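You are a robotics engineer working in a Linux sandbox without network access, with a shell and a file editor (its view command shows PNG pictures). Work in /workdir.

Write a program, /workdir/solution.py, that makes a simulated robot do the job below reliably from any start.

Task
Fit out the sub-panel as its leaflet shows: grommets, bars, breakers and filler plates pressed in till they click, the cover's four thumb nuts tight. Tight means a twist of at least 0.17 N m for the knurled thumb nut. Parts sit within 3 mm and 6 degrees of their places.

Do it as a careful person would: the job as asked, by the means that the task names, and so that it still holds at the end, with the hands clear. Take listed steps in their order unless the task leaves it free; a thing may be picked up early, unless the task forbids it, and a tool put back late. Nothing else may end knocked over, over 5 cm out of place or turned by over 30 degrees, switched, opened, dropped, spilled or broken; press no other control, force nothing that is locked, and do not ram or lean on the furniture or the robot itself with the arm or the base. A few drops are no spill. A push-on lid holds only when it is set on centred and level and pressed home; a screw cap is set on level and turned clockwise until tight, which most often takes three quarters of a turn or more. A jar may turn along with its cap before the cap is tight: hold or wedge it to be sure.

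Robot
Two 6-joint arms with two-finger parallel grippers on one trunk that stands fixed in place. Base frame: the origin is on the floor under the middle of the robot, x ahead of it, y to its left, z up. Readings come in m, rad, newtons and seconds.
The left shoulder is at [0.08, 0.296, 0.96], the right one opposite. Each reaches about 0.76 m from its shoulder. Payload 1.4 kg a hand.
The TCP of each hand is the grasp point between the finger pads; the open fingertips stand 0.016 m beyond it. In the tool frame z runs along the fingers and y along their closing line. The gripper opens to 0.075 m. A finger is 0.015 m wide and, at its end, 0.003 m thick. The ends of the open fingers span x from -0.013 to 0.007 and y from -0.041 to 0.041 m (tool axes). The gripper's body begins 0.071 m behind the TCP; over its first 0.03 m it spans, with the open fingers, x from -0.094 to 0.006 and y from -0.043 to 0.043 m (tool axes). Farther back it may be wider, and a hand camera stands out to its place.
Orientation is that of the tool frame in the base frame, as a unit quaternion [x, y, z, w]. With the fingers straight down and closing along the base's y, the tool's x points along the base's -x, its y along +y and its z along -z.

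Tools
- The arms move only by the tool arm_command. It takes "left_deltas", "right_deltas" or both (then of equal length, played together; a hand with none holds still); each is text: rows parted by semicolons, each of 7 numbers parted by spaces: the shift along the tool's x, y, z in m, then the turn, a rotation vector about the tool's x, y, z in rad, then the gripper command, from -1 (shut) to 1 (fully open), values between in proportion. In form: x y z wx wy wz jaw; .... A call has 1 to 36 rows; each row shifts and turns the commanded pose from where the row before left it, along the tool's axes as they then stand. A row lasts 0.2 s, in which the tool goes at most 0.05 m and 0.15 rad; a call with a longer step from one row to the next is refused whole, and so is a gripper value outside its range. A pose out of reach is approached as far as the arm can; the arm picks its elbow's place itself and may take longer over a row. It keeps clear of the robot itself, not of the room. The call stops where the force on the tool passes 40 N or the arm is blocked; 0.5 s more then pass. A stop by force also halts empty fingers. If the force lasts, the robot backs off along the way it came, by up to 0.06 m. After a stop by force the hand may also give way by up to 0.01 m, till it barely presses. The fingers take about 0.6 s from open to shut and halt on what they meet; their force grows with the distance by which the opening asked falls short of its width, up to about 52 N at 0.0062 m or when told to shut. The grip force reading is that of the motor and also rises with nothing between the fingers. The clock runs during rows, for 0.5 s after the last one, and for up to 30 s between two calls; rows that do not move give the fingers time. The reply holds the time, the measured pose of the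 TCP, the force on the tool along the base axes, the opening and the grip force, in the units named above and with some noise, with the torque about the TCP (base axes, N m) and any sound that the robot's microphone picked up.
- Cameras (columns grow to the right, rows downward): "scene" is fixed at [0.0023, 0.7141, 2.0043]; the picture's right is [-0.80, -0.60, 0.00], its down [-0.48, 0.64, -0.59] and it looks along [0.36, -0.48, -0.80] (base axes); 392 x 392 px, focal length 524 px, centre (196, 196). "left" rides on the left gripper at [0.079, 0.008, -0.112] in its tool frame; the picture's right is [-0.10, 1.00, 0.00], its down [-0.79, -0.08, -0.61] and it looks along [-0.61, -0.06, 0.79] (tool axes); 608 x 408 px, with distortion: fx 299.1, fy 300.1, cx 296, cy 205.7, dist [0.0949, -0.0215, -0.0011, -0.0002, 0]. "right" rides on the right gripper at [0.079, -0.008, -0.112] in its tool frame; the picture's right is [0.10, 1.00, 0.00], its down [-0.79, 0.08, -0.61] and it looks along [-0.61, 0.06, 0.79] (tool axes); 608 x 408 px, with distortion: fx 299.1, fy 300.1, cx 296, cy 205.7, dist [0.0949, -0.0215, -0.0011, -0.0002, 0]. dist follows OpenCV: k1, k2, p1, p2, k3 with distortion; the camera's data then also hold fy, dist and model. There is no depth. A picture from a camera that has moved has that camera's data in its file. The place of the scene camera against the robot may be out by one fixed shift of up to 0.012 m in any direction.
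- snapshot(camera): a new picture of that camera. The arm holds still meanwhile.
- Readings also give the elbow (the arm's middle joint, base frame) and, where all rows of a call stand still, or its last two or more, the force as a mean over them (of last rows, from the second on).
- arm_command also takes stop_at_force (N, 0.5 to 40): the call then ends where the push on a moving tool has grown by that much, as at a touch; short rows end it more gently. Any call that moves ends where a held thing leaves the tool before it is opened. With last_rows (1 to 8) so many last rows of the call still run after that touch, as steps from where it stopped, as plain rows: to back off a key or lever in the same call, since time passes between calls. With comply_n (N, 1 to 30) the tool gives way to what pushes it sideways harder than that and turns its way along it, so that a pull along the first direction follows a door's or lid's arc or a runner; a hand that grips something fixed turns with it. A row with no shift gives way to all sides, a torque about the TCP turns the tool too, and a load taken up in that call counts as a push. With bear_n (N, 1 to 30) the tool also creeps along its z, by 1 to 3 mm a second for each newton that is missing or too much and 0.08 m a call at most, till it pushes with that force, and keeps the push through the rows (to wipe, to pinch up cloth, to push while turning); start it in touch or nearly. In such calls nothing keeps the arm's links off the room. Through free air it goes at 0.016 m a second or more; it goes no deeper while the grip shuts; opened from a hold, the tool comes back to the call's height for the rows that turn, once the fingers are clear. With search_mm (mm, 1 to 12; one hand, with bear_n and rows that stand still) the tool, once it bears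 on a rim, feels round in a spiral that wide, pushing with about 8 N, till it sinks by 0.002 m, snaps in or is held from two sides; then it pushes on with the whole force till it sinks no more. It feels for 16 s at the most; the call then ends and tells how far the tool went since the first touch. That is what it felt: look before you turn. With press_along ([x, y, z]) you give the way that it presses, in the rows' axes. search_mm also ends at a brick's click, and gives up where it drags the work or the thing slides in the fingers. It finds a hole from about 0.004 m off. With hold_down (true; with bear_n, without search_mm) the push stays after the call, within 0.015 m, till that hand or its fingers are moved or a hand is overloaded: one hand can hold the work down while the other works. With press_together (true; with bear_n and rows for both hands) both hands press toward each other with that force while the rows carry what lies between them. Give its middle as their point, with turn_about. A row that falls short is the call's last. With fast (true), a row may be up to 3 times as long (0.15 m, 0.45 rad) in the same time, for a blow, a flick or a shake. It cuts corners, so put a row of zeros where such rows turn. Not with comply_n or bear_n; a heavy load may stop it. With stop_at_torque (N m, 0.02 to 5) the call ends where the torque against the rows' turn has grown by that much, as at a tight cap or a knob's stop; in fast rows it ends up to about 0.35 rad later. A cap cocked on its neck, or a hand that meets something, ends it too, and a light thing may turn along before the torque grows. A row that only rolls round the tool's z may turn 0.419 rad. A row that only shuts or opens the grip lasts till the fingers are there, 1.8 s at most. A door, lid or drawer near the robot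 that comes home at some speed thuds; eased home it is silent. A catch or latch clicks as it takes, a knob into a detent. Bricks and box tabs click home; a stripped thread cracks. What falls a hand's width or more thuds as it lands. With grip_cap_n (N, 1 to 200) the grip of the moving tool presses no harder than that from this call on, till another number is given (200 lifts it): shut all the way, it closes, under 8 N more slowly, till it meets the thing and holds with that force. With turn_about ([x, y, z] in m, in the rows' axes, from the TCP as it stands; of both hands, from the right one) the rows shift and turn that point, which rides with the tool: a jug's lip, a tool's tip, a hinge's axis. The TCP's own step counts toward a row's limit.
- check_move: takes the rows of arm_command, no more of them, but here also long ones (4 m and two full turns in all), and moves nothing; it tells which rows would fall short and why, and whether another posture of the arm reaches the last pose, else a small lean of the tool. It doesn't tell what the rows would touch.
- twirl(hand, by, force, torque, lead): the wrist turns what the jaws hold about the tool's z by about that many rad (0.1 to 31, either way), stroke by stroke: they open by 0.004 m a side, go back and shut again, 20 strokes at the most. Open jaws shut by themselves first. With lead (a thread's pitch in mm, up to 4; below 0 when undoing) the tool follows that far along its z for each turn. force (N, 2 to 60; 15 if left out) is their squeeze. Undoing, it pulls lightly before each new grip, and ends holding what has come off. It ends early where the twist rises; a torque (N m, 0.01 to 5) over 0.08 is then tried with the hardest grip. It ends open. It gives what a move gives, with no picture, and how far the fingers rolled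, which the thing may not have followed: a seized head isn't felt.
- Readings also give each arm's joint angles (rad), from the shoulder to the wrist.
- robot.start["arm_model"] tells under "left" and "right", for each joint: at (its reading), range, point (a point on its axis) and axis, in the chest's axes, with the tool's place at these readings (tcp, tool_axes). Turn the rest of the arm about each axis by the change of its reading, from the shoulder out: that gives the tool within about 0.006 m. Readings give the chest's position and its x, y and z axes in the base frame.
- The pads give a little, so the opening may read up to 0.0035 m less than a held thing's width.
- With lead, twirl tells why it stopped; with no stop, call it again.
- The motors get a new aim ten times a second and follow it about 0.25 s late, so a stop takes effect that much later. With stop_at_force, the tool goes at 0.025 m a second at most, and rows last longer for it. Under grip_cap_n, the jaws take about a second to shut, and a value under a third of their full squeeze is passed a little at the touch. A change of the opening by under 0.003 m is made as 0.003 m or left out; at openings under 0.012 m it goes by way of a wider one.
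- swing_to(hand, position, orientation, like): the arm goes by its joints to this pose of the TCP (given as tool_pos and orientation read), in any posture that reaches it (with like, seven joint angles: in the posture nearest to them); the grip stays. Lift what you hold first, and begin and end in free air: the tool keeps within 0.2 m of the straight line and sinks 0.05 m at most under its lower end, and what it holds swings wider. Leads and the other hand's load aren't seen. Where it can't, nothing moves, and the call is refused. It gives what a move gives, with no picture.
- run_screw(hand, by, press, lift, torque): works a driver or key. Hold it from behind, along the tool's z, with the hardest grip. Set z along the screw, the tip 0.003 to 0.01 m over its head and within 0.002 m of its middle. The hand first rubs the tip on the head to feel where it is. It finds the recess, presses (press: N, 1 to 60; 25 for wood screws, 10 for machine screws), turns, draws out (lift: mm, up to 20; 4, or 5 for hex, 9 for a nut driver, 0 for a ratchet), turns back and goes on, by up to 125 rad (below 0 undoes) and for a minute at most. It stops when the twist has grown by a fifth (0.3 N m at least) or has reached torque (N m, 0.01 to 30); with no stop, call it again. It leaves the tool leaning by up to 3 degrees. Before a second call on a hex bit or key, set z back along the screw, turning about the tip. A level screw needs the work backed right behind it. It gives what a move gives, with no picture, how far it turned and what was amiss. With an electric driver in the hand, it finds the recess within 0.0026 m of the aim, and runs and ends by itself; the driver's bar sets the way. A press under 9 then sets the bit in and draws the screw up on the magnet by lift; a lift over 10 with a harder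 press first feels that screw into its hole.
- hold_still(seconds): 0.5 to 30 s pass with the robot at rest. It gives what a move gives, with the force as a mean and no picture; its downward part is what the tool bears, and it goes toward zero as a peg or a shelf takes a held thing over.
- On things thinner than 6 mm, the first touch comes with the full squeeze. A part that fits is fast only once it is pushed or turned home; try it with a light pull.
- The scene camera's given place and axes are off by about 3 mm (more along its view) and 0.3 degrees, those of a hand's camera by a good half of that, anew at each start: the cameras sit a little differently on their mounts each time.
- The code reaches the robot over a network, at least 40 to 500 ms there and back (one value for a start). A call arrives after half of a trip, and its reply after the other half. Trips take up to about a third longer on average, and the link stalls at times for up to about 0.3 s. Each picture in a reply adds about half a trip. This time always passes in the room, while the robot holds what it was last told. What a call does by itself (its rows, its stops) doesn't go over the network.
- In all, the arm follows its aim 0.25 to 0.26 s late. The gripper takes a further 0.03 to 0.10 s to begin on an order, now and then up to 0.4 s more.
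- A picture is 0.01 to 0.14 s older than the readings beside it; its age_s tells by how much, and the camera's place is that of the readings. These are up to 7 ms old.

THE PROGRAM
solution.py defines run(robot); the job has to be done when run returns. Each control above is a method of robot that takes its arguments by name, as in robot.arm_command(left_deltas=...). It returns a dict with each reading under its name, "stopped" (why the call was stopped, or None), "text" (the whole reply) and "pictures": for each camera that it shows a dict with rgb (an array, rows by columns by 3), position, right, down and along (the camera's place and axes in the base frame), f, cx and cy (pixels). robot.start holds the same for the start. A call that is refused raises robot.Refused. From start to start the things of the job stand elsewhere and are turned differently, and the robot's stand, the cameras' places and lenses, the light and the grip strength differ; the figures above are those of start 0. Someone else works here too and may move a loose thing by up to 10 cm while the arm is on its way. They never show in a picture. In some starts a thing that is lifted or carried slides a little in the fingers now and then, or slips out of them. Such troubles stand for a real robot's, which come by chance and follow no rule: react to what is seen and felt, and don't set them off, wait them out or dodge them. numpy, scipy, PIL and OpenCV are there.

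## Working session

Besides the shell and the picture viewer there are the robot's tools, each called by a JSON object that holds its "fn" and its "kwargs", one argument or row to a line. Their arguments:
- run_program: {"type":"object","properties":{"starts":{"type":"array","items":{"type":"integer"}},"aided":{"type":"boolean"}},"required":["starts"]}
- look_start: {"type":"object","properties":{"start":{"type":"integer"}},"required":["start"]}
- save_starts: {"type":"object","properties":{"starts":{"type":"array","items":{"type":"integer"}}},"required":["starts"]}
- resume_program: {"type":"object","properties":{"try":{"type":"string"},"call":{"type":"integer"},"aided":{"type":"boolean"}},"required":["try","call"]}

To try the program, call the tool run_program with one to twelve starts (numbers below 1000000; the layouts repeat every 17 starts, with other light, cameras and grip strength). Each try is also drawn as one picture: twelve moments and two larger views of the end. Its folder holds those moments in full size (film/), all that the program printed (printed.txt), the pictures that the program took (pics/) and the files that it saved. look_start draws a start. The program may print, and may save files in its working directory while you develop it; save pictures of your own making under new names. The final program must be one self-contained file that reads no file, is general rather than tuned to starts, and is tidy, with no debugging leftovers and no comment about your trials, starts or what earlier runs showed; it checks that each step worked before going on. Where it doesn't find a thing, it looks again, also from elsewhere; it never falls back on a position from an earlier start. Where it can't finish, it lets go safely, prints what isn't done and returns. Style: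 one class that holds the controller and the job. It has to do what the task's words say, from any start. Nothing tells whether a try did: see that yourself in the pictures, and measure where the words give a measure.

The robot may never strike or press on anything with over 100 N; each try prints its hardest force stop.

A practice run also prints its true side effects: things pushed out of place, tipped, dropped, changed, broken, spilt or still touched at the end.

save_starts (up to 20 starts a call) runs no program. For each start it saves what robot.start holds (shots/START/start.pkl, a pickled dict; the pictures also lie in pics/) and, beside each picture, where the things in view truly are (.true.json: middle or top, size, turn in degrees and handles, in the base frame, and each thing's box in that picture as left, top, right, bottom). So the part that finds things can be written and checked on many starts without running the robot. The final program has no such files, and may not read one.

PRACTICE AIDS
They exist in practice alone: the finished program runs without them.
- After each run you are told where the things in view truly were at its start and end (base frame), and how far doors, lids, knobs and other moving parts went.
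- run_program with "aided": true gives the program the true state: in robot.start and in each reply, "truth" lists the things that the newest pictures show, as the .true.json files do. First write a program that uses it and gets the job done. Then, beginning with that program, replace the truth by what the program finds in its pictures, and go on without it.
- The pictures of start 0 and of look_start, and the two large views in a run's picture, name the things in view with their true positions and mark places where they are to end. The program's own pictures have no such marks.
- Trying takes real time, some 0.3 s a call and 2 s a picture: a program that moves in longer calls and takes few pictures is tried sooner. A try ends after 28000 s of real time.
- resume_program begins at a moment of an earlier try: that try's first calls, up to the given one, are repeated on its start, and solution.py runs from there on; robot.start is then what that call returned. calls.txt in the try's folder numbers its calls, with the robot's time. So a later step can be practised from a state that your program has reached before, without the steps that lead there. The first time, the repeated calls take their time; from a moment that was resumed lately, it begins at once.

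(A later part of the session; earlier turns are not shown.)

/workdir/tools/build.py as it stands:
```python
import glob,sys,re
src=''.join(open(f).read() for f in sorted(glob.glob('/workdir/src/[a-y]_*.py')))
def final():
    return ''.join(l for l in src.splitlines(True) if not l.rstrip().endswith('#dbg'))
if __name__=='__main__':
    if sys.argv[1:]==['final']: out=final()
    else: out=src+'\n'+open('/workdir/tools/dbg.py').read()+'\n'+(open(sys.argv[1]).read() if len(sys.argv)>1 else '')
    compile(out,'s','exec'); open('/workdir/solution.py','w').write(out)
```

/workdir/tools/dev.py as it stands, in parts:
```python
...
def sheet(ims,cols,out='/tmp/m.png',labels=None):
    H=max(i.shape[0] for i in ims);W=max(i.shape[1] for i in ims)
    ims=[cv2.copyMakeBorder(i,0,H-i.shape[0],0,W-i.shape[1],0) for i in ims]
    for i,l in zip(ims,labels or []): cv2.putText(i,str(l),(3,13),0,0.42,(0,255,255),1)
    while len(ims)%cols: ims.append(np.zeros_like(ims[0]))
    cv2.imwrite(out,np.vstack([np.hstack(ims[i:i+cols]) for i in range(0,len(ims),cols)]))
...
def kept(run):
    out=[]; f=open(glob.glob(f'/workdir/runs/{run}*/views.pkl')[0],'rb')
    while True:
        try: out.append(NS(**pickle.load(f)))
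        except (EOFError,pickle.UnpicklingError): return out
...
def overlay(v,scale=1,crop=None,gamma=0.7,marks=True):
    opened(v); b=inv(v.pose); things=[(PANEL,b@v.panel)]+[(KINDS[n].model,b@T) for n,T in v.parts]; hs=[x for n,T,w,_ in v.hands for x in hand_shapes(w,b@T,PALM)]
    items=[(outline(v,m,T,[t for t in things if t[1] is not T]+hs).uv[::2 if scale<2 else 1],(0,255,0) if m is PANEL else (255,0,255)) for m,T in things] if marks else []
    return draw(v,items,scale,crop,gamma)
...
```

{"fn": "run_program", "kwargs": {
  "starts": [51,54,55,57,58,59,60,65],
  "aided": true
}}

```text
start 51: the program ran to its end; ended at 4839 s after 2173 calls; force stops 0; side effects: none; picture: runs/042_start51/film.png
truly, at the start (base frame, m): panel cover middle [0.537, -0.443, 0.751], turned -25.0 degrees; cable grommet middle [0.719, 0.041, 0.75], turned -68.0 degrees; cable grommet middle [0.372, 0.213, 0.75], turned 136.0 degrees; cable grommet middle [0.385, -0.12, 0.75], turned 62.0 degrees; neutral bar middle [0.448, 0.192, 0.748], turned -132.0 degrees; ground bar middle [0.44, 0.325, 0.751], turned -96.0 degrees; twenty amp breaker middle [0.617, 0.151, 0.752], turned 1.0 degrees; fifteen amp breaker middle [0.733, 0.222, 0.752], turned 177.0 degrees; fifteen amp breaker middle [0.639, 0.229, 0.752], turned -16.0 degrees; twenty amp breaker middle [0.664, 0.404, 0.752], turned 66.0 degrees; fifteen amp breaker middle [0.499, 0.117, 0.777], turned -83.0 degrees; twenty amp breaker middle [0.54, 0.21, 0.777], turned -90.0 degrees; thirty amp breaker middle [0.532, 0.294, 0.777], turned -89.0 degrees; knurled thumb nut middle [0.429, -0.179, 0.747], turned 51.0 degrees; knurled thumb nut middle [0.413, 0.03, 0.747], turned -26.0 degrees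; knurled thumb nut middle [0.432, -0.018, 0.747], turned 163.0 degrees
truly, at the end (base frame, m): panel cover middle [0.57, -0.079, 0.835], turned -90.0 degrees; cable grommet middle [0.737, 0.114, 0.75], turned -53.0 degrees; twenty amp breaker middle [0.588, -0.093, 0.81], turned -89.0 degrees; fifteen amp breaker middle [0.588, -0.145, 0.81], turned -90.0 degrees; fifteen amp breaker middle [0.588, -0.119, 0.81], turned -89.0 degrees; twenty amp breaker middle [0.588, -0.067, 0.81], turned -89.0 degrees; fifteen amp breaker middle [0.588, -0.04, 0.81], turned -90.0 degrees; twenty amp breaker middle [0.588, -0.014, 0.81], turned -90.0 degrees; thirty amp breaker middle [0.588, 0.025, 0.81], turned -90.0 degrees; knurled thumb nut middle [0.657, -0.227, 0.833], turned 12.0 degrees; knurled thumb nut middle [0.483, -0.227, 0.833], turned 99.0 degrees; knurled thumb nut middle [0.657, 0.067, 0.833], turned 102.0 degrees; knurled thumb nut middle [0.483, 0.067, 0.833], turned -11.0 degrees; filler plate middle [0.589, -0.196, 0.828], turned -90.0 degrees; filler plate middle [0.588, -0.17, 0.828], turned -90.0 degrees
undone [2]

start 54: the program ran to its end; ended at 3595 s after 1676 calls; force stops 0; side effects: none; picture: runs/042_start54/film.png
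truly, at the start (base frame, m): panel cover middle [0.525, -0.555, 0.751], turned -89.0 degrees; cable grommet middle [0.258, -0.146, 0.75], turned -67.0 degrees; cable grommet middle [0.307, -0.413, 0.75], turned -76.0 degrees; cable grommet middle [0.32, -0.252, 0.75], turned 82.0 degrees; neutral bar middle [0.309, 0.313, 0.748], turned -71.0 degrees; ground bar middle [0.398, 0.297, 0.748], turned 92.0 degrees; twenty amp breaker middle [0.609, -0.037, 0.777], turned -175.0 degrees; fifteen amp breaker middle [0.554, 0.11, 0.752], turned -136.0 degrees; fifteen amp breaker middle [0.364, 0.216, 0.752], turned 123.0 degrees; twenty amp breaker middle [0.587, 0.232, 0.752], turned 14.0 degrees; fifteen amp breaker middle [0.427, 0.108, 0.752], turned -12.0 degrees; twenty amp breaker middle [0.483, 0.323, 0.752], turned 90.0 degrees; thirty amp breaker middle [0.462, 0.237, 0.766], turned 49.0 degrees; knurled thumb nut middle [0.316, -0.106, 0.747], turned -117.0 degrees; knurled thumb nut middle [0.373, -0.531, 0.747], turned 87.0 degrees; knurled thumb nut middle [0.32, -0.481, 0.747], turned 33.0 degrees
truly, at the end (base frame, m): panel cover middle [0.471, -0.179, 0.835], turned -90.0 degrees; twenty amp breaker middle [0.488, -0.193, 0.81], turned -90.0 degrees; fifteen amp breaker middle [0.488, -0.245, 0.81], turned -90.0 degrees; fifteen amp breaker middle [0.488, -0.219, 0.81], turned -90.0 degrees; twenty amp breaker middle [0.488, -0.114, 0.81], turned -90.0 degrees; fifteen amp breaker middle [0.488, -0.141, 0.81], turned -90.0 degrees; twenty amp breaker middle [0.488, -0.167, 0.81], turned -90.0 degrees; knurled thumb nut middle [0.383, -0.327, 0.833], turned 4.0 degrees; knurled thumb nut middle [0.557, -0.327, 0.833], turned 9.0 degrees; knurled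 thumb nut middle [0.557, -0.033, 0.833], turned 76.0 degrees; filler plate middle [0.489, -0.297, 0.828], turned 90.0 degrees; filler plate middle [0.489, -0.27, 0.828], turned 90.0 degrees
undone []

start 55: the program ran to its end; ended at 3340 s after 1653 calls; force stops 0; side effects: none; picture: runs/042_start55/film.png
truly, at the start (base frame, m): panel cover middle [0.492, -0.383, 0.751], turned -172.0 degrees; cable grommet middle [0.465, 0.358, 0.75], turned 116.0 degrees; cable grommet middle [0.376, -0.19, 0.75], turned -99.0 degrees; cable grommet middle [0.316, 0.029, 0.75], turned -155.0 degrees; neutral bar middle [0.432, 0.191, 0.748], turned 52.0 degrees; ground bar middle [0.321, 0.428, 0.748], turned 50.0 degrees; twenty amp breaker middle [0.606, 0.18, 0.777], turned -105.0 degrees; fifteen amp breaker middle [0.634, 0.282, 0.752], turned -112.0 degrees; fifteen amp breaker middle [0.59, 0.449, 0.752], turned -93.0 degrees; twenty amp breaker middle [0.605, 0.374, 0.777], turned -101.0 degrees; fifteen amp breaker middle [0.531, 0.197, 0.752], turned -83.0 degrees; twenty amp breaker middle [0.49, 0.26, 0.777], turned -90.0 degrees; thirty amp breaker middle [0.478, 0.467, 0.766], turned -86.0 degrees; knurled thumb nut middle [0.37, -0.14, 0.747], turned 74.0 degrees; knurled thumb nut middle [0.33, -0.046, 0.747], turned -106.0 degrees; knurled thumb nut middle [0.316, -0.138, 0.747], turned 151.0 degrees
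truly, at the end (base frame, m): panel cover middle [0.521, -0.028, 0.835], turned -90.0 degrees; twenty amp breaker middle [0.538, 0.036, 0.81], turned -90.0 degrees; fifteen amp breaker middle [0.538, -0.095, 0.81], turned -90.0 degrees; fifteen amp breaker middle [0.538, -0.069, 0.81], turned -90.0 degrees; twenty amp breaker middle [0.538, -0.043, 0.81], turned -90.0 degrees; fifteen amp breaker middle [0.538, 0.01, 0.81], turned -90.0 degrees; twenty amp breaker middle [0.538, -0.017, 0.81], turned -90.0 degrees; thirty amp breaker middle [0.538, 0.075, 0.81], turned -90.0 degrees; knurled thumb nut middle [0.607, -0.177, 0.833], turned 54.0 degrees; knurled thumb nut middle [0.433, 0.117, 0.833], turned 100.0 degrees; knurled thumb nut middle [0.433, -0.177, 0.833], turned -2.0 degrees; knurled thumb nut middle [0.607, 0.117, 0.833], turned -172.0 degrees; filler plate middle [0.539, -0.146, 0.828], turned 90.0 degrees; filler plate middle [0.539, -0.12, 0.828], turned -89.0 degrees
undone []

start 57: the program ran to its end; ended at 3466 s after 1686 calls; force stops 0; side effects: none; picture: runs/042_start57/film.png
truly, at the start (base frame, m): panel cover middle [0.368, -0.357, 0.751], turned 13.0 degrees; cable grommet middle [0.32, 0.493, 0.75], turned 137.0 degrees; cable grommet middle [0.289, -0.171, 0.75], turned 81.0 degrees; cable grommet middle [0.204, 0.077, 0.75], turned -67.0 degrees; neutral bar middle [0.323, 0.344, 0.748], turned 103.0 degrees; ground bar middle [0.422, 0.469, 0.748], turned 134.0 degrees; twenty amp breaker middle [0.507, 0.194, 0.777], turned -121.0 degrees; fifteen amp breaker middle [0.482, 0.257, 0.777], turned -95.0 degrees; fifteen amp breaker middle [0.528, 0.34, 0.752], turned -112.0 degrees; twenty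 amp breaker middle [0.529, 0.443, 0.752], turned -160.0 degrees; fifteen amp breaker middle [0.242, 0.015, 0.752], turned 56.0 degrees; twenty amp breaker middle [0.285, 0.192, 0.752], turned 32.0 degrees; thirty amp breaker middle [0.408, 0.349, 0.766], turned 82.0 degrees; knurled thumb nut middle [0.287, -0.036, 0.747], turned 99.0 degrees; knurled thumb nut middle [0.209, -0.148, 0.747], turned 167.0 degrees; knurled thumb nut middle [0.202, -0.048, 0.747], turned -14.0 degrees
truly, at the end (base frame, m): panel cover middle [0.42, -0.029, 0.835], turned -90.0 degrees; twenty amp breaker middle [0.438, 0.036, 0.81], turned -90.0 degrees; fifteen amp breaker middle [0.438, -0.095, 0.81], turned -91.0 degrees; fifteen amp breaker middle [0.438, -0.069, 0.81], turned -90.0 degrees; twenty amp breaker middle [0.438, -0.017, 0.81], turned -90.0 degrees; fifteen amp breaker middle [0.438, 0.009, 0.81], turned -90.0 degrees; twenty amp breaker middle [0.438, -0.043, 0.81], turned -90.0 degrees; thirty amp breaker middle [0.438, 0.075, 0.81], turned -90.0 degrees; knurled thumb nut middle [0.507, 0.117, 0.833], turned -1.0 degrees; knurled thumb nut middle [0.507, -0.177, 0.833], turned -153.0 degrees; knurled thumb nut middle [0.333, -0.177, 0.833], turned -151.0 degrees; knurled thumb nut middle [0.333, 0.117, 0.833], turned 75.0 degrees; filler plate middle [0.438, -0.147, 0.828], turned 90.0 degrees; filler plate middle [0.438, -0.121, 0.828], turned 90.0 degrees
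undone []

start 58: the program ran to its end; ended at 3692 s after 1546 calls; force stops 0; side effects: none; picture: runs/042_start58/film.png
truly, at the start (base frame, m): panel cover middle [0.474, -0.455, 0.751], turned 128.0 degrees; cable grommet middle [0.342, 0.259, 0.75], turned -112.0 degrees; cable grommet middle [0.345, -0.056, 0.75], turned -122.0 degrees; cable grommet middle [0.321, 0.039, 0.75], turned 33.0 degrees; neutral bar middle [0.384, 0.175, 0.751], turned -77.0 degrees; ground bar middle [0.427, 0.254, 0.748], turned 180.0 degrees; twenty amp breaker middle [0.634, 0.135, 0.752], turned 103.0 degrees; fifteen amp breaker middle [0.63, 0.214, 0.752], turned 108.0 degrees; fifteen amp breaker middle [0.401, 0.404, 0.752], turned 107.0 degrees; twenty amp breaker middle [0.668, 0.048, 0.777], turned 168.0 degrees; fifteen amp breaker middle [0.47, 0.141, 0.777], turned -100.0 degrees; twenty amp breaker middle [0.524, 0.221, 0.752], turned 1.0 degrees; thirty amp breaker middle [0.613, 0.383, 0.766], turned 177.0 degrees; knurled thumb nut middle [0.379, 0.083, 0.747], turned -164.0 degrees; knurled thumb nut middle [0.383, 0.002, 0.747], turned -105.0 degrees; knurled thumb nut middle [0.352, -0.143, 0.747], turned 125.0 degrees
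truly, at the end (base frame, m): panel cover middle [0.519, -0.079, 0.835], turned -90.0 degrees; twenty amp breaker middle [0.538, -0.093, 0.81], turned -90.0 degrees; fifteen amp breaker middle [0.538, -0.145, 0.81], turned -90.0 degrees; fifteen amp breaker middle [0.538, -0.119, 0.81], turned -90.0 degrees; twenty amp breaker middle [0.538, -0.067, 0.81], turned -90.0 degrees; fifteen amp breaker middle [0.538, -0.041, 0.81], turned -91.0 degrees; twenty amp breaker middle [0.538, -0.015, 0.81], turned -89.0 degrees; thirty amp breaker middle [0.538, 0.025, 0.81], turned -90.0 degrees; knurled thumb nut middle [0.433, -0.227, 0.833], turned -58.0 degrees; knurled thumb nut middle [0.607, 0.067, 0.833], turned 165.0 degrees; knurled thumb nut middle [0.607, -0.227, 0.833], turned 82.0 degrees; filler plate middle [0.537, -0.171, 0.828], turned 90.0 degrees; filler plate middle [0.537, -0.197, 0.828], turned -90.0 degrees
undone []

start 59: the program ran to its end; ended at 3298 s after 1409 calls; force stops 0; side effects: none; picture: runs/042_start59/film.png
truly, at the start (base frame, m): panel cover middle [0.425, -0.414, 0.751], turned 172.0 degrees; cable grommet middle [0.394, 0.187, 0.75], turned -28.0 degrees; cable grommet middle [0.273, 0.123, 0.75], turned -82.0 degrees; cable grommet middle [0.353, -0.231, 0.75], turned 169.0 degrees; neutral bar middle [0.339, 0.216, 0.751], turned -76.0 degrees; ground bar middle [0.598, 0.468, 0.748], turned 138.0 degrees; twenty amp breaker middle [0.453, 0.377, 0.752], turned 87.0 degrees; fifteen amp breaker middle [0.601, 0.233, 0.752], turned -102.0 degrees; fifteen amp breaker middle [0.575, 0.352, 0.752], turned 169.0 degrees; twenty amp breaker middle [0.416, 0.456, 0.777], turned 63.0 degrees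; fifteen amp breaker middle [0.477, 0.178, 0.777], turned -84.0 degrees; twenty amp breaker middle [0.313, 0.433, 0.752], turned -12.0 degrees; thirty amp breaker middle [0.454, 0.274, 0.766], turned -38.0 degrees; knurled thumb nut middle [0.293, 0.062, 0.747], turned -58.0 degrees; knurled thumb nut middle [0.321, -0.096, 0.747], turned -54.0 degrees; knurled thumb nut middle [0.292, -0.025, 0.747], turned 90.0 degrees
truly, at the end (base frame, m): panel cover middle [0.469, -0.029, 0.835], turned -90.0 degrees; cable grommet middle [0.551, -0.105, 0.764], turned -158.0 degrees; twenty amp breaker middle [0.488, -0.017, 0.81], turned -90.0 degrees; fifteen amp breaker middle [0.488, -0.095, 0.81], turned -90.0 degrees; fifteen amp breaker middle [0.488, -0.069, 0.81], turned -90.0 degrees; twenty amp breaker middle [0.488, 0.036, 0.81], turned -90.0 degrees; fifteen amp breaker middle [0.488, 0.009, 0.81], turned -90.0 degrees; twenty amp breaker middle [0.488, -0.043, 0.81], turned -90.0 degrees; thirty amp breaker middle [0.488, 0.075, 0.81], turned -90.0 degrees; knurled thumb nut middle [0.281, -0.033, 0.747], turned -68.0 degrees; knurled thumb nut middle [0.383, 0.117, 0.833], turned 1.0 degrees; knurled thumb nut middle [0.557, -0.177, 0.833], turned -13.0 degrees; filler plate middle [0.299, 0.337, 0.749], turned -93.0 degrees; filler plate middle [0.365, 0.33, 0.749], turned -1.0 degrees
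undone [3, 15]

start 60: the program ran to its end; ended at 3660 s after 1669 calls; force stops 0; side effects: none; picture: runs/042_start60/film.png
truly, at the start (base frame, m): panel cover middle [0.501, -0.384, 0.751], turned 179.0 degrees; cable grommet middle [0.429, 0.198, 0.75], turned 14.0 degrees; cable grommet middle [0.536, 0.26, 0.75], turned -88.0 degrees; neutral bar middle [0.353, 0.172, 0.748], turned -96.0 degrees; ground bar middle [0.445, 0.465, 0.748], turned -89.0 degrees; twenty amp breaker middle [0.654, 0.197, 0.752], turned -111.0 degrees; fifteen amp breaker middle [0.648, 0.308, 0.752], turned -165.0 degrees; fifteen amp breaker middle [0.601, 0.459, 0.752], turned -46.0 degrees; twenty amp breaker middle [0.353, 0.467, 0.752], turned -110.0 degrees; fifteen amp breaker middle [0.512, 0.206, 0.777], turned -75.0 degrees; twenty amp breaker middle [0.519, 0.404, 0.777], turned 2.0 degrees; thirty amp breaker middle [0.436, 0.342, 0.766], turned -14.0 degrees; knurled thumb nut middle [0.407, 0.257, 0.747], turned -94.0 degrees; knurled thumb nut middle [0.377, 0.016, 0.747], turned 103.0 degrees; knurled thumb nut middle [0.302, -0.196, 0.747], turned 156.0 degrees; knurled thumb nut middle [0.347, 0.084, 0.747], turned -129.0 degrees
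truly, at the end (base frame, m): panel cover middle [0.52, -0.029, 0.835], turned -90.0 degrees; cable grommet middle [0.664, 0.167, 0.75], turned -118.0 degrees; twenty amp breaker middle [0.538, -0.043, 0.81], turned -90.0 degrees; fifteen amp breaker middle [0.538, -0.095, 0.81], turned -90.0 degrees; fifteen amp breaker middle [0.538, -0.069, 0.81], turned -91.0 degrees; twenty amp breaker middle [0.538, -0.017, 0.81], turned -90.0 degrees; fifteen amp breaker middle [0.538, 0.01, 0.81], turned -89.0 degrees; twenty amp breaker middle [0.538, 0.036, 0.81], turned -90.0 degrees; thirty amp breaker middle [0.538, 0.075, 0.81], turned -90.0 degrees; knurled thumb nut middle [0.607, 0.117, 0.833], turned -169.0 degrees; knurled thumb nut middle [0.607, -0.177, 0.833], turned 14.0 degrees; knurled thumb nut middle [0.433, -0.177, 0.833], turned 61.0 degrees; knurled thumb nut middle [0.433, 0.117, 0.833], turned 32.0 degrees; filler plate middle [0.538, -0.12, 0.828], turned -90.0 degrees; filler plate middle [0.538, -0.146, 0.828], turned 90.0 degrees
undone [2]

start 65: the program ran to its end; ended at 3809 s after 1853 calls; force stops 0; side effects: none; picture: runs/042_start65/film.png
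truly, at the start (base frame, m): panel cover middle [0.33, -0.518, 0.751], turned -162.0 degrees; cable grommet middle [0.414, 0.157, 0.75], turned 156.0 degrees; cable grommet middle [0.326, 0.067, 0.75], turned -165.0 degrees; cable grommet middle [0.306, -0.33, 0.75], turned 114.0 degrees; neutral bar middle [0.231, 0.077, 0.748], turned 173.0 degrees; ground bar middle [0.263, 0.281, 0.751], turned -97.0 degrees; twenty amp breaker middle [0.449, 0.07, 0.777], turned 82.0 degrees; fifteen amp breaker middle [0.197, 0.268, 0.752], turned 153.0 degrees; fifteen amp breaker middle [0.467, 0.235, 0.752], turned 103.0 degrees; twenty amp breaker middle [0.355, 0.37, 0.752], turned 78.0 degrees; fifteen amp breaker middle [0.432, 0.305, 0.752], turned 134.0 degrees; twenty amp breaker middle [0.326, 0.173, 0.752], turned 100.0 degrees; thirty amp breaker middle [0.485, 0.15, 0.766], turned -89.0 degrees; knurled thumb nut middle [0.234, -0.251, 0.747], turned -79.0 degrees; knurled thumb nut middle [0.19, -0.139, 0.747], turned -19.0 degrees; knurled thumb nut middle [0.236, -0.143, 0.747], turned -91.0 degrees
truly, at the end (base frame, m): panel cover middle [0.369, -0.129, 0.835], turned -90.0 degrees; twenty amp breaker middle [0.388, -0.064, 0.81], turned -90.0 degrees; fifteen amp breaker middle [0.388, -0.195, 0.81], turned -90.0 degrees; fifteen amp breaker middle [0.388, -0.169, 0.81], turned -89.0 degrees; twenty amp breaker middle [0.388, -0.117, 0.81], turned -89.0 degrees; fifteen amp breaker middle [0.388, -0.091, 0.81], turned -89.0 degrees; twenty amp breaker middle [0.388, -0.143, 0.81], turned -89.0 degrees; thirty amp breaker middle [0.388, -0.025, 0.81], turned -90.0 degrees; knurled thumb nut middle [0.283, 0.017, 0.833], turned 31.0 degrees; knurled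 thumb nut middle [0.164, -0.35, 0.747], turned -84.0 degrees; knurled thumb nut middle [0.457, -0.277, 0.833], turned 115.0 degrees; knurled thumb nut middle [0.457, 0.017, 0.833], turned 129.0 degrees; filler plate middle [0.388, -0.221, 0.828], turned 90.0 degrees; filler plate middle [0.388, -0.247, 0.828], turned -90.0 degrees
undone [15]
```

```bash
cd /workdir; tools/rs 042; tools/sg 042_start51 2 | cut -c1-260; echo;  tools/sg 042_start60 2 | cut -c1-260
```

```text
042_start51 0:True/3 1:True/2 2:False/7 [2173 4839] mem 394 cpu 476.261960214
042_start54 7:True/2 14:True/2 17:True/2 [1676 3595] mem 304 cpu 174.319907735
042_start55 14:True/2 [1653 3340] mem 292 cpu 184.941209977
042_start57 1:True/4 3:True/2 11:True/2 [1686 3466] mem 296 cpu 185.680528282
042_start58 [1546 3691] mem 300 cpu 186.860773166
042_start59 3:False/7 9:True/3 15:False/7 [1409 3298] mem 450 cpu 556.386530898
042_start60 2:False/7 [1669 3660] mem 408 cpu 403.723946543
042_start65 4:True/3 5:True/2 15:False/7 [1853 3809] mem 304 cpu 298.105925952
327 PUSH grommet left v0.12 (.711 .03) (.001 .038) stick | pushed [-0.9 -1.5 2.2] | pushed [-0.4 -2.2 0.7] | pushed (.2 -.7) | pushed [-0.2 -1.4 -0.1] | FORGET grommet (.712 .065) v42 | SEARCH 3 | found grommet (.712 .063) 0.88 996
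373 PUSH grommet left v0.54 (.712 .063) (.022 .051) stick | pushed [-0.4 -0.6 -1.3] | pushed [-1.3 -2.3 -2.5] | pushed [-1. -1.2 -0.3] | pushed [-0.6 -1.4 0.4] | pushed [0.4 -1.6 0.2] | FORGET grommet (.732 .108) v49 | SEARCH 3
422 SETBACK hole 3 no grommet within reach | SEARCH 8
442 SETBACK hole 3 no grommet within reach | SEARCH 12 | found nut (.405 .026) 0.60 1509 | found nut (.514 .398) 0.73 1145
472 SETBACK hole 3 no grommet within reach | SEARCH 12 | found nut (.423 -.022) 0.74 3122 | found nut (.515 .399) 0.75 2733 | found nut (.404 .026) 0.74 2149 | found nut (.417 -.183) 0.75 1898
502 SETBACK hole 3 no grommet within reach | SEARCH 12 | found cover (.522 -.451) 0.62 112283 | found 30 A (.527 .289) 0.61 21957 | found 15 A (.634 .222) 0.49 15961 | found 20 A (.533 .205) 0.60 14219 | found 15 A (.728 .214) 0.57 12560 | found 20 A (.662 .39
536 SETBACK hole 3 no grommet within reach | SEARCH 12 | found cover (.523 -.451) 0.66 266381 | found 15 A (.635 .222) 0.54 21465 | found 15 A (.491 .112) 0.63 14339 | found 30 A (.528 .289) 0.67 12501 | found 20 A (.664 .398) 0.74 11280 | found 15 A (.728 .21
568 SETBACK hole 3 no grommet within reach | SEARCH 12 | found cover (.522 -.452) 0.65 234400 | found 30 A (.527 .288) 0.61 27192 | found 15 A (.634 .221) 0.53 19735 | found 20 A (.662 .397) 0.72 18046 | found 20 A (.611 .144) 0.50 11493 | found 15 A (.491 .11
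599 SETBACK hole 3 no grommet within reach | SEARCH 8

115 ASIDE 30 A left v0.99 extra 0 (.439 .339)
141 ASIDE 20 A left v0.82 extra 0 (.657 .193) | FORGET 20 A (.657 .193) v27
151 SETBACK hole 3 the fingers missed the part | SEARCH 3 | found 20 A (.649 .196) 0.66 23163
157 ASIDE 20 A left v0.75 extra 0 (.649 .196)
172 PUSH grommet left v0.26 (.658 .045) (.001 .136) stick | pushed [0.3 -3.2 0.2] | pushed [0. -1.9 1.9] | pushed (-0.2 -.9) | pushed [-0.3 -1.9 -2.3] | pushed [-0.6 -0.8 -1.2] | pushed [-0.4 -1.6 0.] | pushed [-0.5 -1.1 0.5] | pushed [-0.3 -1.6 -0.6] | pushed
223 SETBACK hole 3 no grommet within reach | SEARCH 12 | found nut (.377 .012) 0.83 1164 | found nut (.301 -.199) 0.58 1044 | found nut (.347 .081) 0.70 870 | found nut (.408 .255) 0.71 322
    ... 1 more alike
287 SETBACK hole 3 no grommet within reach | SEARCH 12 | found cover (.5 -.387) 0.67 201282 | found 20 A (.353 .465) 0.66 33595 | found 30 A (.321 -.108) 0.66 30703 | found 15 A (.603 .457) 0.72 17433 | found 15 A (.513 .204) 0.66 15885 | found 20 A (.318 .291
318 SETBACK hole 3 no grommet within reach | SEARCH 12 | found cover (.519 -.388) 0.51 130314 | found 20 A (.354 .466) 0.67 36422 | found 20 A (.318 .292) 0.74 25442 | found 15 A (.65 .305) 0.60 17024 | found 30 A (.321 -.109) 0.61 15734 | found 15 A (.513 .20
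347 SETBACK hole 3 no grommet within reach | SEARCH 12 | found cover (.501 -.387) 0.64 296245 | found 20 A (.355 .466) 0.60 37511 | found 30 A (.322 -.109) 0.65 37298 | found 20 A (.318 .292) 0.65 35167 | found 15 A (.605 .457) 0.64 28733 | found 15 A (.65 .30
375 SETBACK hole 3 no grommet within reach | SEARCH 8
```

```bash
cd /workdir; sed -n '/^\[373 /,/^\[422 /p' runs/042_start51/log.txt | grep -v "settle\|travel" | cut -c1-150 | tail -22;  sed -n '/^\[172 /,/^\[223 /p' runs/042_start60/log.txt | grep -v "settle\|travel" | cut -c1-150 | tail -32; cat tools/show.py
```

```text
[375 842]    view 46 inspect
[375 842]    recheck grommet 0.89 72/464 [-0.5 -0.7  0. ] [-0. -0.  0.]
[377 847]    view 47 inspect
[377 847]    recheck ground bar 0.87 127/832 [ 0.1 -0.1  0.1] [0. 0. 6.]
[377 847]    identify ground bar [   0. -809.]
[384 857]    closed 10.1 of 10.6 52.1
[386 859]    view 48 held
[386 859]    held 0.86 95 [ 0.  -0.4 -0.3  2.  -0.5  1. ]
[402 891]    pushed [-0.4 -0.6 -1.3]
[403 893]    pushed [-1.3 -2.3 -2.5]
[404 894]    pushed [-1.  -1.2 -0.3]
[405 896]    pushed [-0.6 -1.4  0.4]
[406 898]    pushed [ 0.4 -1.6  0.2]
[416 919]    view 49 stood
[416 919]    recheck ground bar 0.86 146/832 [-1.8 -0.9  0.2] [ 0.  0. -6.]
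[416 919] FORGET grommet [0.732 0.108 0.751]
[416 919] SEARCH 3 [0.73153815 0.1079097  0.75058847] ['grommet']
[418 924]    panel 0.50 497 [ 1.8 -1.2 -0.2  3.1 -1.3 -2. ] [ 1.6 -0.9 -0.1  2.9 -1.3 -2. ]
[418 924]    view 50 search
[420 929]    panel 0.60 417 [-1.4  0.8  0.2  0.4  1.8  0.8] [-1.2  0.7  0.2  0.6  1.6  0.9]
[420 929]    view 51 search
[422 936]    view 52 search
[174 392]    panel 0.60 862 [-0.8  0.8 -0.6  0.8  1.4  0.6] [-0.5  0.5 -0.4  0.2  0.5  0.3]
[174 392]    view 34 inspect
[174 392]    recheck grommet 0.88 72/464 [ 0.5  0.3 -0. ] [0. 0. 0.]
[176 397]    view 35 inspect
[176 397]    recheck 20 A breaker 0.64 203/858 [-1.6  1.9 -0.2] [ 0. -0. -9.]
[176 397]    recheck 20 A breaker 0.63 285/858 [ 0.5  3.4 -0.6] [0. 0. 2.]
[176 397]    recheck ground bar 0.74 238/832 [-0.4  2.6 -0. ] [ 0. -0.  5.]
[176 397]    identify ground bar [    0. -1896.]
[181 404]    closed 22.0 of 22.0 58.1
[183 406]    view 36 held
[183 406]    held 0.64 184 [-0.1  0.5  0.3 -2.9 -0.1  5.3]
[194 433]    regain [ -2. -29.  17. -21.  -4.  -1.] None
[200 443]    pushed [ 0.3 -3.2  0.2]
[201 444]    pushed [ 0.  -1.9  1.9]
[202 446]    pushed [-0.2 -0.9  3.2]
[203 447]    pushed [-0.3 -1.9 -2.3]
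[204 449]    pushed [-0.6 -0.8 -1.2]
[205 451]    pushed [-0.4 -1.6  0. ]
[206 452]    pushed [-0.5 -1.1  0.5]
[207 454]    pushed [-0.3 -1.6 -0.6]
[208 455]    pushed [ 0.3 -0.7  0.5]
[209 457]    pushed [-0.9 -1.1 -1.1]
[210 458]    pushed [-0.  -0.8  0.5]
[217 474]    view 37 stood
[217 474]    recheck ground bar 0.66 213/832 [-0.2 -0.9 -0. ] [ 0.  0. -2.]
[217 474] FORGET grommet [0.659 0.164 0.751]
[217 474] SEARCH 3 [0.65899105 0.16447092 0.75052268] ['grommet']
[219 482]    panel 0.63 437 [-0.5 -0.1 -0.  -1.1  1.3 -0.1] [-0.4 -0.1  0.  -1.   1.1 -0.1]
[219 482]    view 38 search
[221 485]    panel 0.64 398 [-1.1 -0.1  1.2  3.3  0.6  2.4] [-1.2 -0.2  1.   3.1  0.8  2.3]
[221 485]    view 39 search
[223 488]    panel 0.73 444 [ 0.2 -0.9 -0.8  5.1 -0.4 -0.4] [ 0.3 -0.6 -0.7  5.1 -0.4 -0.4]
# show.py run '[view numbers]' scale cols [crop half-size w,h] [marks]
from dev import *
V=kept(sys.argv[1]); idx=eval(sys.argv[2]); sc=float(sys.argv[3]); w,h=eval(sys.argv[5])[:2] if len(sys.argv)>5 else (304,204); c=(eval(sys.argv[5])+(0,0))[2:4] if len(sys.argv)>5 else (0,0)
idx=[i for i,v in enumerate(V) if v.tag in idx.split(',')] if isinstance(idx,str) else list(idx)
sheet([overlay(V[i],sc,(304-c[0]-w,204-c[1]-h,304-c[0]+w,204-c[1]+h),marks=len(sys.argv)<7) for i in idx],int(sys.argv[4]),labels=[f'{i} {V[i].tag}' for i in idx])
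```

```bash
cd /workdir/tools; cat > /tmp/s.py <<'EOF'
from dev import *
ims=[]
for run,idx in (('042_start51',[50,51,52]),('042_start60',[38,39,40])):
    V=kept(run)
    ims+=[overlay(V[i],0.85) for i in idx]
sheet(ims,3)
EOF
PYTHONPATH=. python3 /tmp/s.py
```

```text
Traceback (most recent call last):
  File "/tmp/s.py", line 1, in <module>
    from dev import *
  File "/workdir/tools/dev.py", line 3, in <module>
    open('/tmp/all.py','w').write(build.src); exec(compile(build.src,'/tmp/all.py','exec'))
                                              ~~~~^^^^^^^^^^^^^^^^^^^^^^^^^^^^^^^^^^^^^^^^^
  File "/tmp/all.py", line 10, in <module>
    import cv2
ModuleNotFoundError: No module named 'cv2'
```

View /tmp/m.png

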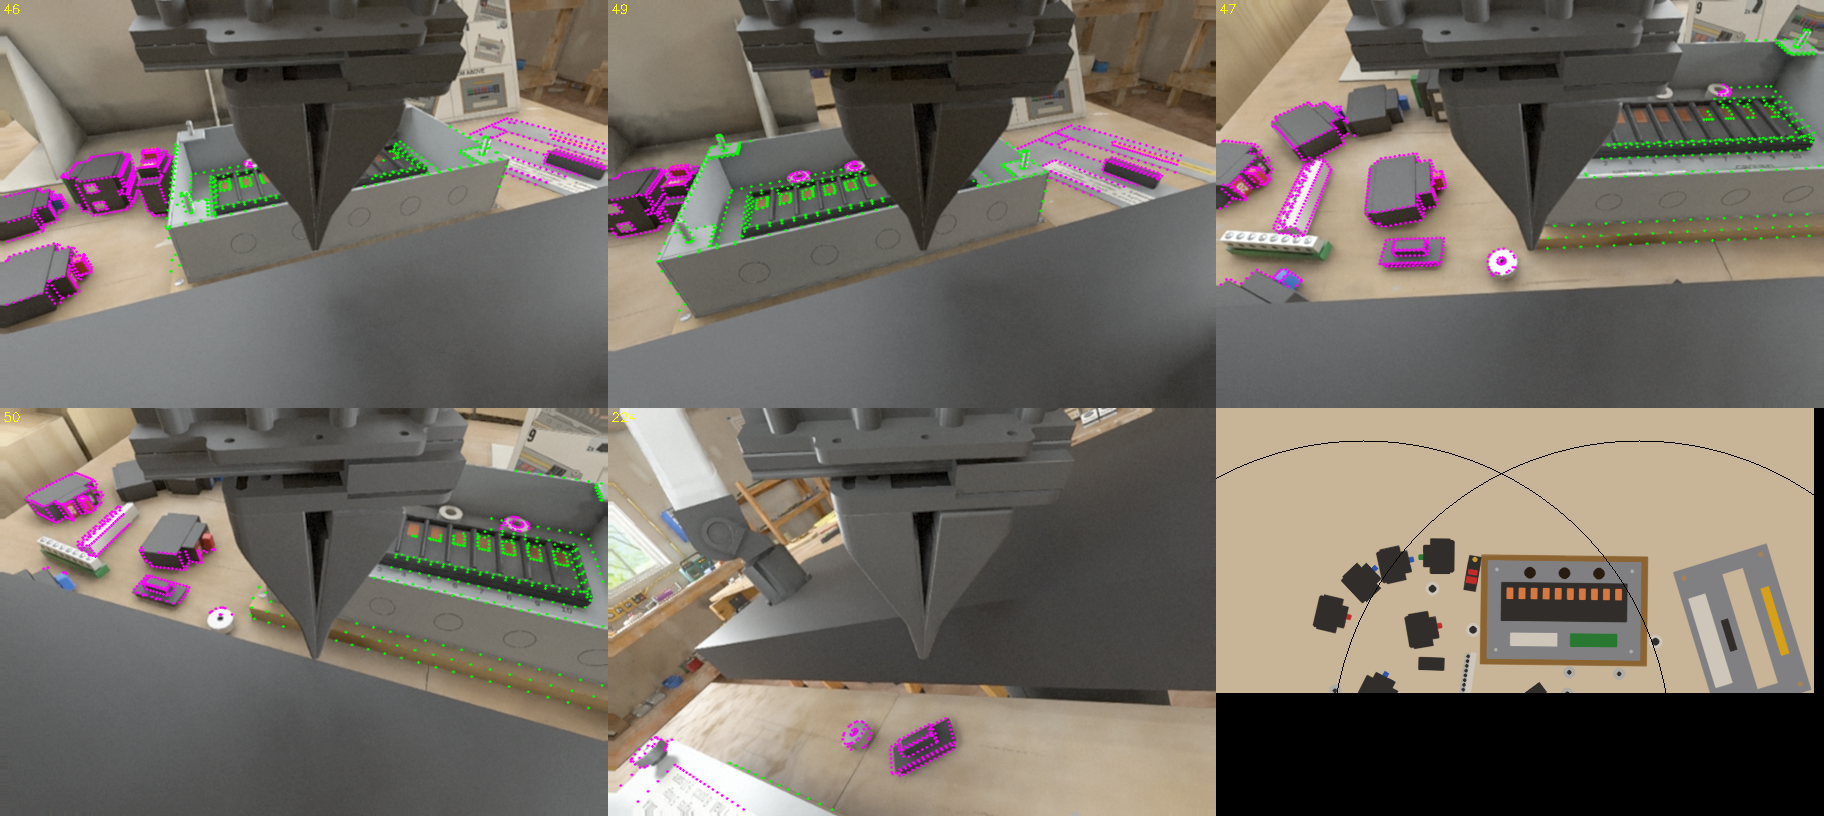

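```bash
cd /workdir; cat tools/r; tools/r <<'EOF'
ims=[]
for run,idx in (('042_start51',[50,51,52]),('042_start60',[38,39,40])):
    V=kept(run)
    ims+=[overlay(V[i],0.85) for i in idx]
sheet(ims,3)
EOF
```

```text
#!/bin/bash
# run a script from stdin with dev imported
cd /workdir/tools; f=/workdir/tools/_tmp$$.py; (echo "from dev import *"; cat) > $f; python3 $f "$@"; rm $f
```

View /tmp/m.png

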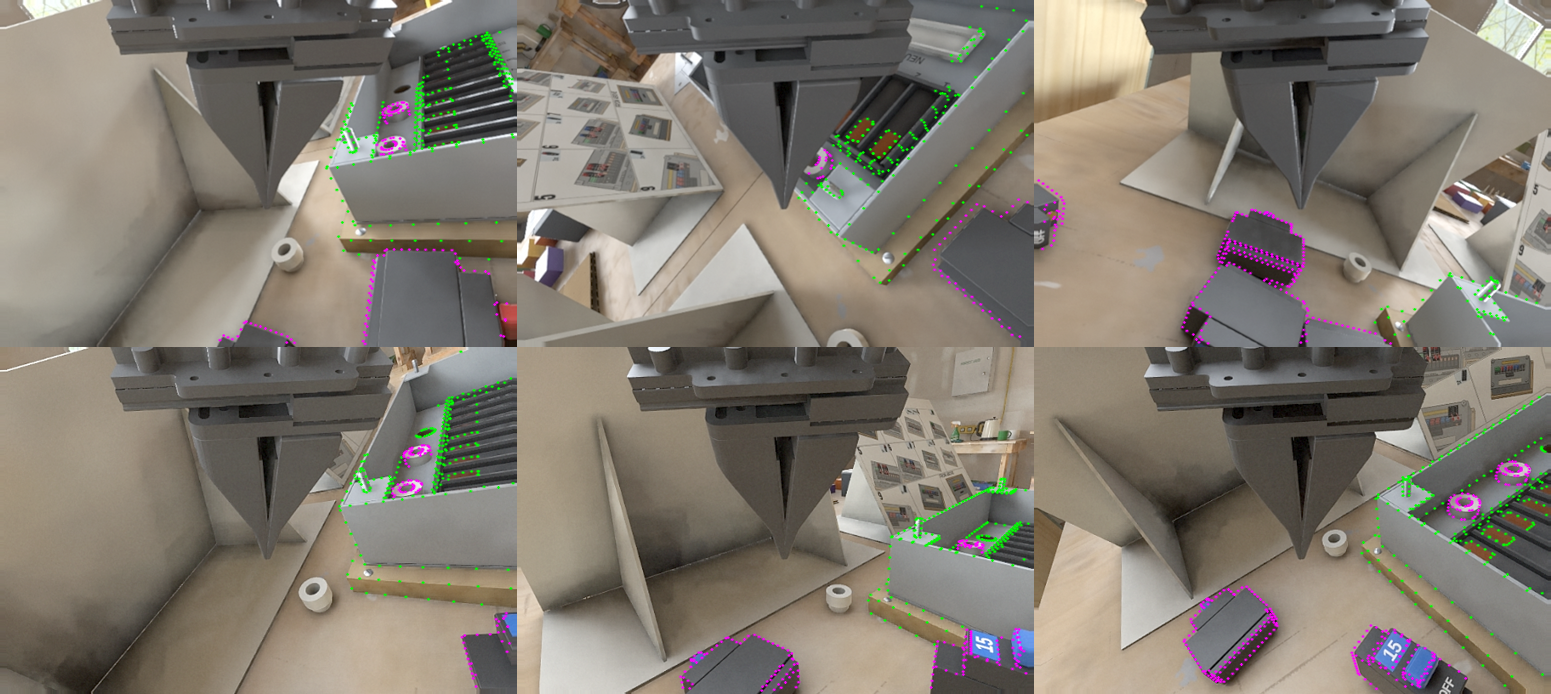

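```bash
cd /workdir; tools/sg 042_start59 3,9,15 | cut -c1-230; echo;  tools/sg 042_start65 3,4,5,15 | cut -c1-230
```

```text
167 pick neutral bar left d0 v0.98 >seat ease 0.99 (.338 .218) | seat left d0 v0.99
177 SETBACK the white seat stopped in row 16 (left hand): the held thing left the tool; the commanded pose is now the measur | FORGET neutral bar (.335 .22) v29 | SEARCH 3 | SEARCH 8
203 SETBACK the white seat no neutral bar within reach | SEARCH 12 | found ground bar (.593 .475) 0.81 12724 | found filler plate (.295 .34) 0.67 9735 | found filler plate (.361 .334) 0.66 8128 | found neutral bar (.696 .069) 0.43
231 SETBACK the white seat no neutral bar within reach | SEARCH 12 | found ground bar (.593 .475) 0.75 13401 | found filler plate (.295 .341) 0.67 11001 | SEARCH 8 | found filler plate (.362 .335) 0.64 4823
281 SETBACK the white seat no neutral bar within reach | SEARCH 12 | found cover (.429 -.411) 0.61 146615 | found 30 A (.452 .278) 0.57 35566 | found 20 A (.309 .437) 0.64 24587 | found 20 A (.412 .462) 0.65 16177 | found 15 A (.5
331 SETBACK the white seat no neutral bar within reach | SEARCH 12 | found cover (.43 -.411) 0.63 234381 | found 30 A (.451 .279) 0.63 68552 | found 15 A (.571 .359) 0.61 22175 | found 20 A (.309 .436) 0.73 17941 | found 20 A (.45
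384 SETBACK the white seat no neutral bar within reach | SEARCH 12 | found cover (.43 -.411) 0.59 227038 | found 20 A (.309 .437) 0.71 46607 | found 20 A (.451 .382) 0.60 40001 | found 20 A (.412 .46) 0.65 18975 | found ground bar
438 SETBACK the white seat no neutral bar within reach
438 pick ground bar left d1 v0.40 >hand over ease 0.74 (.594 .475)
724 pick 15 A left d1 v0.13 >hand over ease 0.79 (.572 .36) | FORGET 15 A (.573 .362) v165
743 SETBACK slot 4 the fingers missed the part | SEARCH 3 | found 15 A (.57 .364) 0.70 35667 | found 15 A (.599 .239) 0.60 17105
749 pick 15 A left d2 v0.10 >hand over ease 0.81 (.57 .364) | FORGET 15 A (.571 .365) v169
760 SETBACK slot 4 the fingers missed the part | SEARCH 3 | found 15 A (.573 .362) 0.65 37404 | found 15 A (.473 .184) 0.50 2366
766 pick 15 A right d1 v0.27 >seat ease 0.80 (.473 .184) | seat right d0 v0.69 | ends [35, 24] | ends [37, 23] | dn 0.2 1.6 1.6 | click20
807 pick 15 A left d1 v0.28 >hand over ease 0.81 (.573 .362)
wound 6.5 True
1340 pick nut right d0 v1.01 >seat ease 1.00 (.293 .065) | seat right d0 v1.00
1351 SETBACK stud 3 the part does not show in the fingers | seat right d0 v1.00
1353 SETBACK stud 3 the part does not show in the fingers
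1359 pick nut right d0 v0.99 >seat ease 1.00 (.281 -.03) | seat right d0 v1.00
1373 SETBACK stud 3 the part does not show in the fingers | seat right d0 v1.00
    ... 1 more alike
1377 SETBACK stud 3 the part does not show in the fingers
1386 pick nut right d0 v0.92 >seat ease 0.99 (.279 -.03) | seat right d0 v0.99
1398 SETBACK stud 3 the part does not show in the fingers | seat right d0 v0.99
1400 SETBACK stud 3 the part does not show in the fingers

152 ASIDE neutral bar left v0.40 extra 4 (.225 .073)
170 PUSH nut right v0.34 (.223 -.256) (-0.001 -.096) 0.011 | pushed [-1.6 0. -0.8] | pushed [0.4 1.6 -0.2] | pushed [0.3 0.8 -0.] | pushed [-0.4 0.1 -0.2] | pushed (-0.5 .6) | pushed [-0.6 1.4 0.1] | pushed [-0.1 -0.3 -0.1] | push
193 PUSH nut left v0.16 (.227 -.147) (.003 .236) 0.011 | pushed [0.1 -1.3 -0.5] | pushed [-0.5 -3.6 -0.] | pushed [-0.9 -1.3 0.6] | pushed (-0.1 -.4) | pushed [-1.2 -0.8 -0.1] | pushed [-0.2 -0. -0.3] | pushed [-1.6 0.7 0.] | push
218 PUSH nut left v0.28 (.223 -.022) (.001 .096) 0.011 | pushed [-2.1 -1.2 -1.3] | pushed [-0.3 -1.2 -0.7] | pushed [-0.6 -0.1 -0.1] | pushed [-1. 0.1 -0.3] | pushed [-0. -0.6 -0.3] | pushed (-0.9 -.5) | pushed [-1. 0.4 -0.5] | pu
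240 PUSH filler plate left v0.07 (.177 -.066) (.002 .156) 0.011 | pushed [-0.8 0. -1.5] | pushed [-1.3 0.2 -0.7] | pushed [-0.5 -0.2 -0.2] | pushed [-0.9 -0.4 -0.4] | pushed [-0.1 -0.9 -0.2] | pushed [-0.2 -0.5 -0.3] | pushed [-0.
260 PUSH nut left v0.28 (.179 -.143) (-0.002 -.196) stick | T-7 | pushed [2.2 -1.5 1.7] | pushed [0.8 1.4 -0.6] | pushed [0.9 1.2 -0.1] | pushed [1.7 0.3 -0.6] | pushed (.6 .2) | pushed [1.3 -0.1 -0.5] | pushed [1.2 0.6 -1.5] | pu
306 PUSH nut left v0.37 (.168 -.262) (-0.001 -.116) stick | pushed [0.2 2.1 -2.5] | pushed [0.8 1.8 -1.4] | pushed [1. 0.4 -0.6] | pushed [1.2 0.8 -0.8] | pushed [1.3 -0.1 -1.3] | pushed [2.1 1.1 -0.8] | pushed [0.7 -0. 0.2] | pus
348 PUSH filler plate left v0.22 (.16 -.006) (.002 .156) stick | pushed [-0.5 -1. -0.7] | pushed [-0.6 -0.1 -0.2] | pushed (-0.5 -.8) | pushed [-0.8 -0.7 -0.3] | pushed [-0.6 0.8 -0.7] | pushed [-1.7 -0.3 -0.1] | pushed [0.1 -1. -
405 ASIDE filler plate left v0.18 extra 6 (.163 .06)
421 pick neutral bar left d1 v0.47 >hand over ease 0.87 (.26 .23)
429 hand over left d1 v0.59 | seat right d0 v0.98 | dn 0.6 0.1 0.9 | click14
465 pick ground bar left d1 v0.29 >hand over ease 0.74 (.261 .391)
465 pick ground bar left d1 v0.29 >hand over ease 0.74 (.261 .391)
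474 hand over left d1 v0.42 | seat right d0 v0.82
491 SETBACK the green seat the part does not show in the fingers | seat right d0 v0.81
495 SETBACK the green seat the part does not show in the fingers
501 pick ground bar left d0 v0.70 >seat ease 0.97 (.322 .28) | seat left d0 v0.97 | dn 0.1 -1.4 1.8 | click20
530 pick 30 A left d1 v0.35 >hand over ease 0.99 (.478 .145)
530 pick 30 A left d1 v0.35 >hand over ease 0.99 (.478 .145)
540 hand over left d1 v0.40 | closed 50.3/44.2
551 SETBACK slots 1 and 2 the other hand missed the part
551 hand over left d1 v0.36 | seat right d0 v0.99 | ends [101, -7] | ends [104, -10] | dn -0.6 0.3 -0.9 | click25
592 pick 20 A left d1 v0.29 >stand ease 1.00 (.442 .063)
wound 6.1 True
1329 pick nut left d1 v0.49 >stand ease 0.98 (.187 .362)
1339 stand left d1 v0.50
1345 pick nut right d0 v1.01 >seat ease 1.00 (.339 .11) | seat right d0 v1.00
1357 SETBACK stud 3 the part does not show in the fingers | seat right d0 v1.00
1359 SETBACK stud 3 the part does not show in the fingers
1366 pick nut right d0 v0.92 >seat ease 0.99 (.34 .11) | seat right d0 v0.99
1378 SETBACK stud 3 the part does not show in the fingers | seat right d0 v0.99
    ... 1 more alike
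1382 SETBACK stud 3 the part does not show in the fingers
1388 pick nut right d0 v0.98 >seat ease 0.99 (.342 .111) | seat right d0 v0.99 | dn 0.3 0.7 20.9 | dn -0.2 -1.2 20.8 | dn 0.4 0.3 20.6 | dn 0.1 0.7 20.8 | dn 0.1 0.5 20.9 | dn 0.1 0.1 20.7 | dn 0.5 0.3 20.9 | dn -0.5 1.7 20.7 | dn
1502 FAILED stud 3 | seat right d0 v0.89 | dn 0.4 -0.1 21.0 | dn -0.1 2.2 21.0 | dn -0.0 1.1 20.9 | dn 0.3 1.4 21.1 | dn 0.4 -0.2 21.1 | dn 0.0 1.3 20.9 | dn -0.4 0.2 20.7 | dn 0.1 1.0 20.8 | dn 0.1 -0.8 20.7
1606 FAILED stud 3
```

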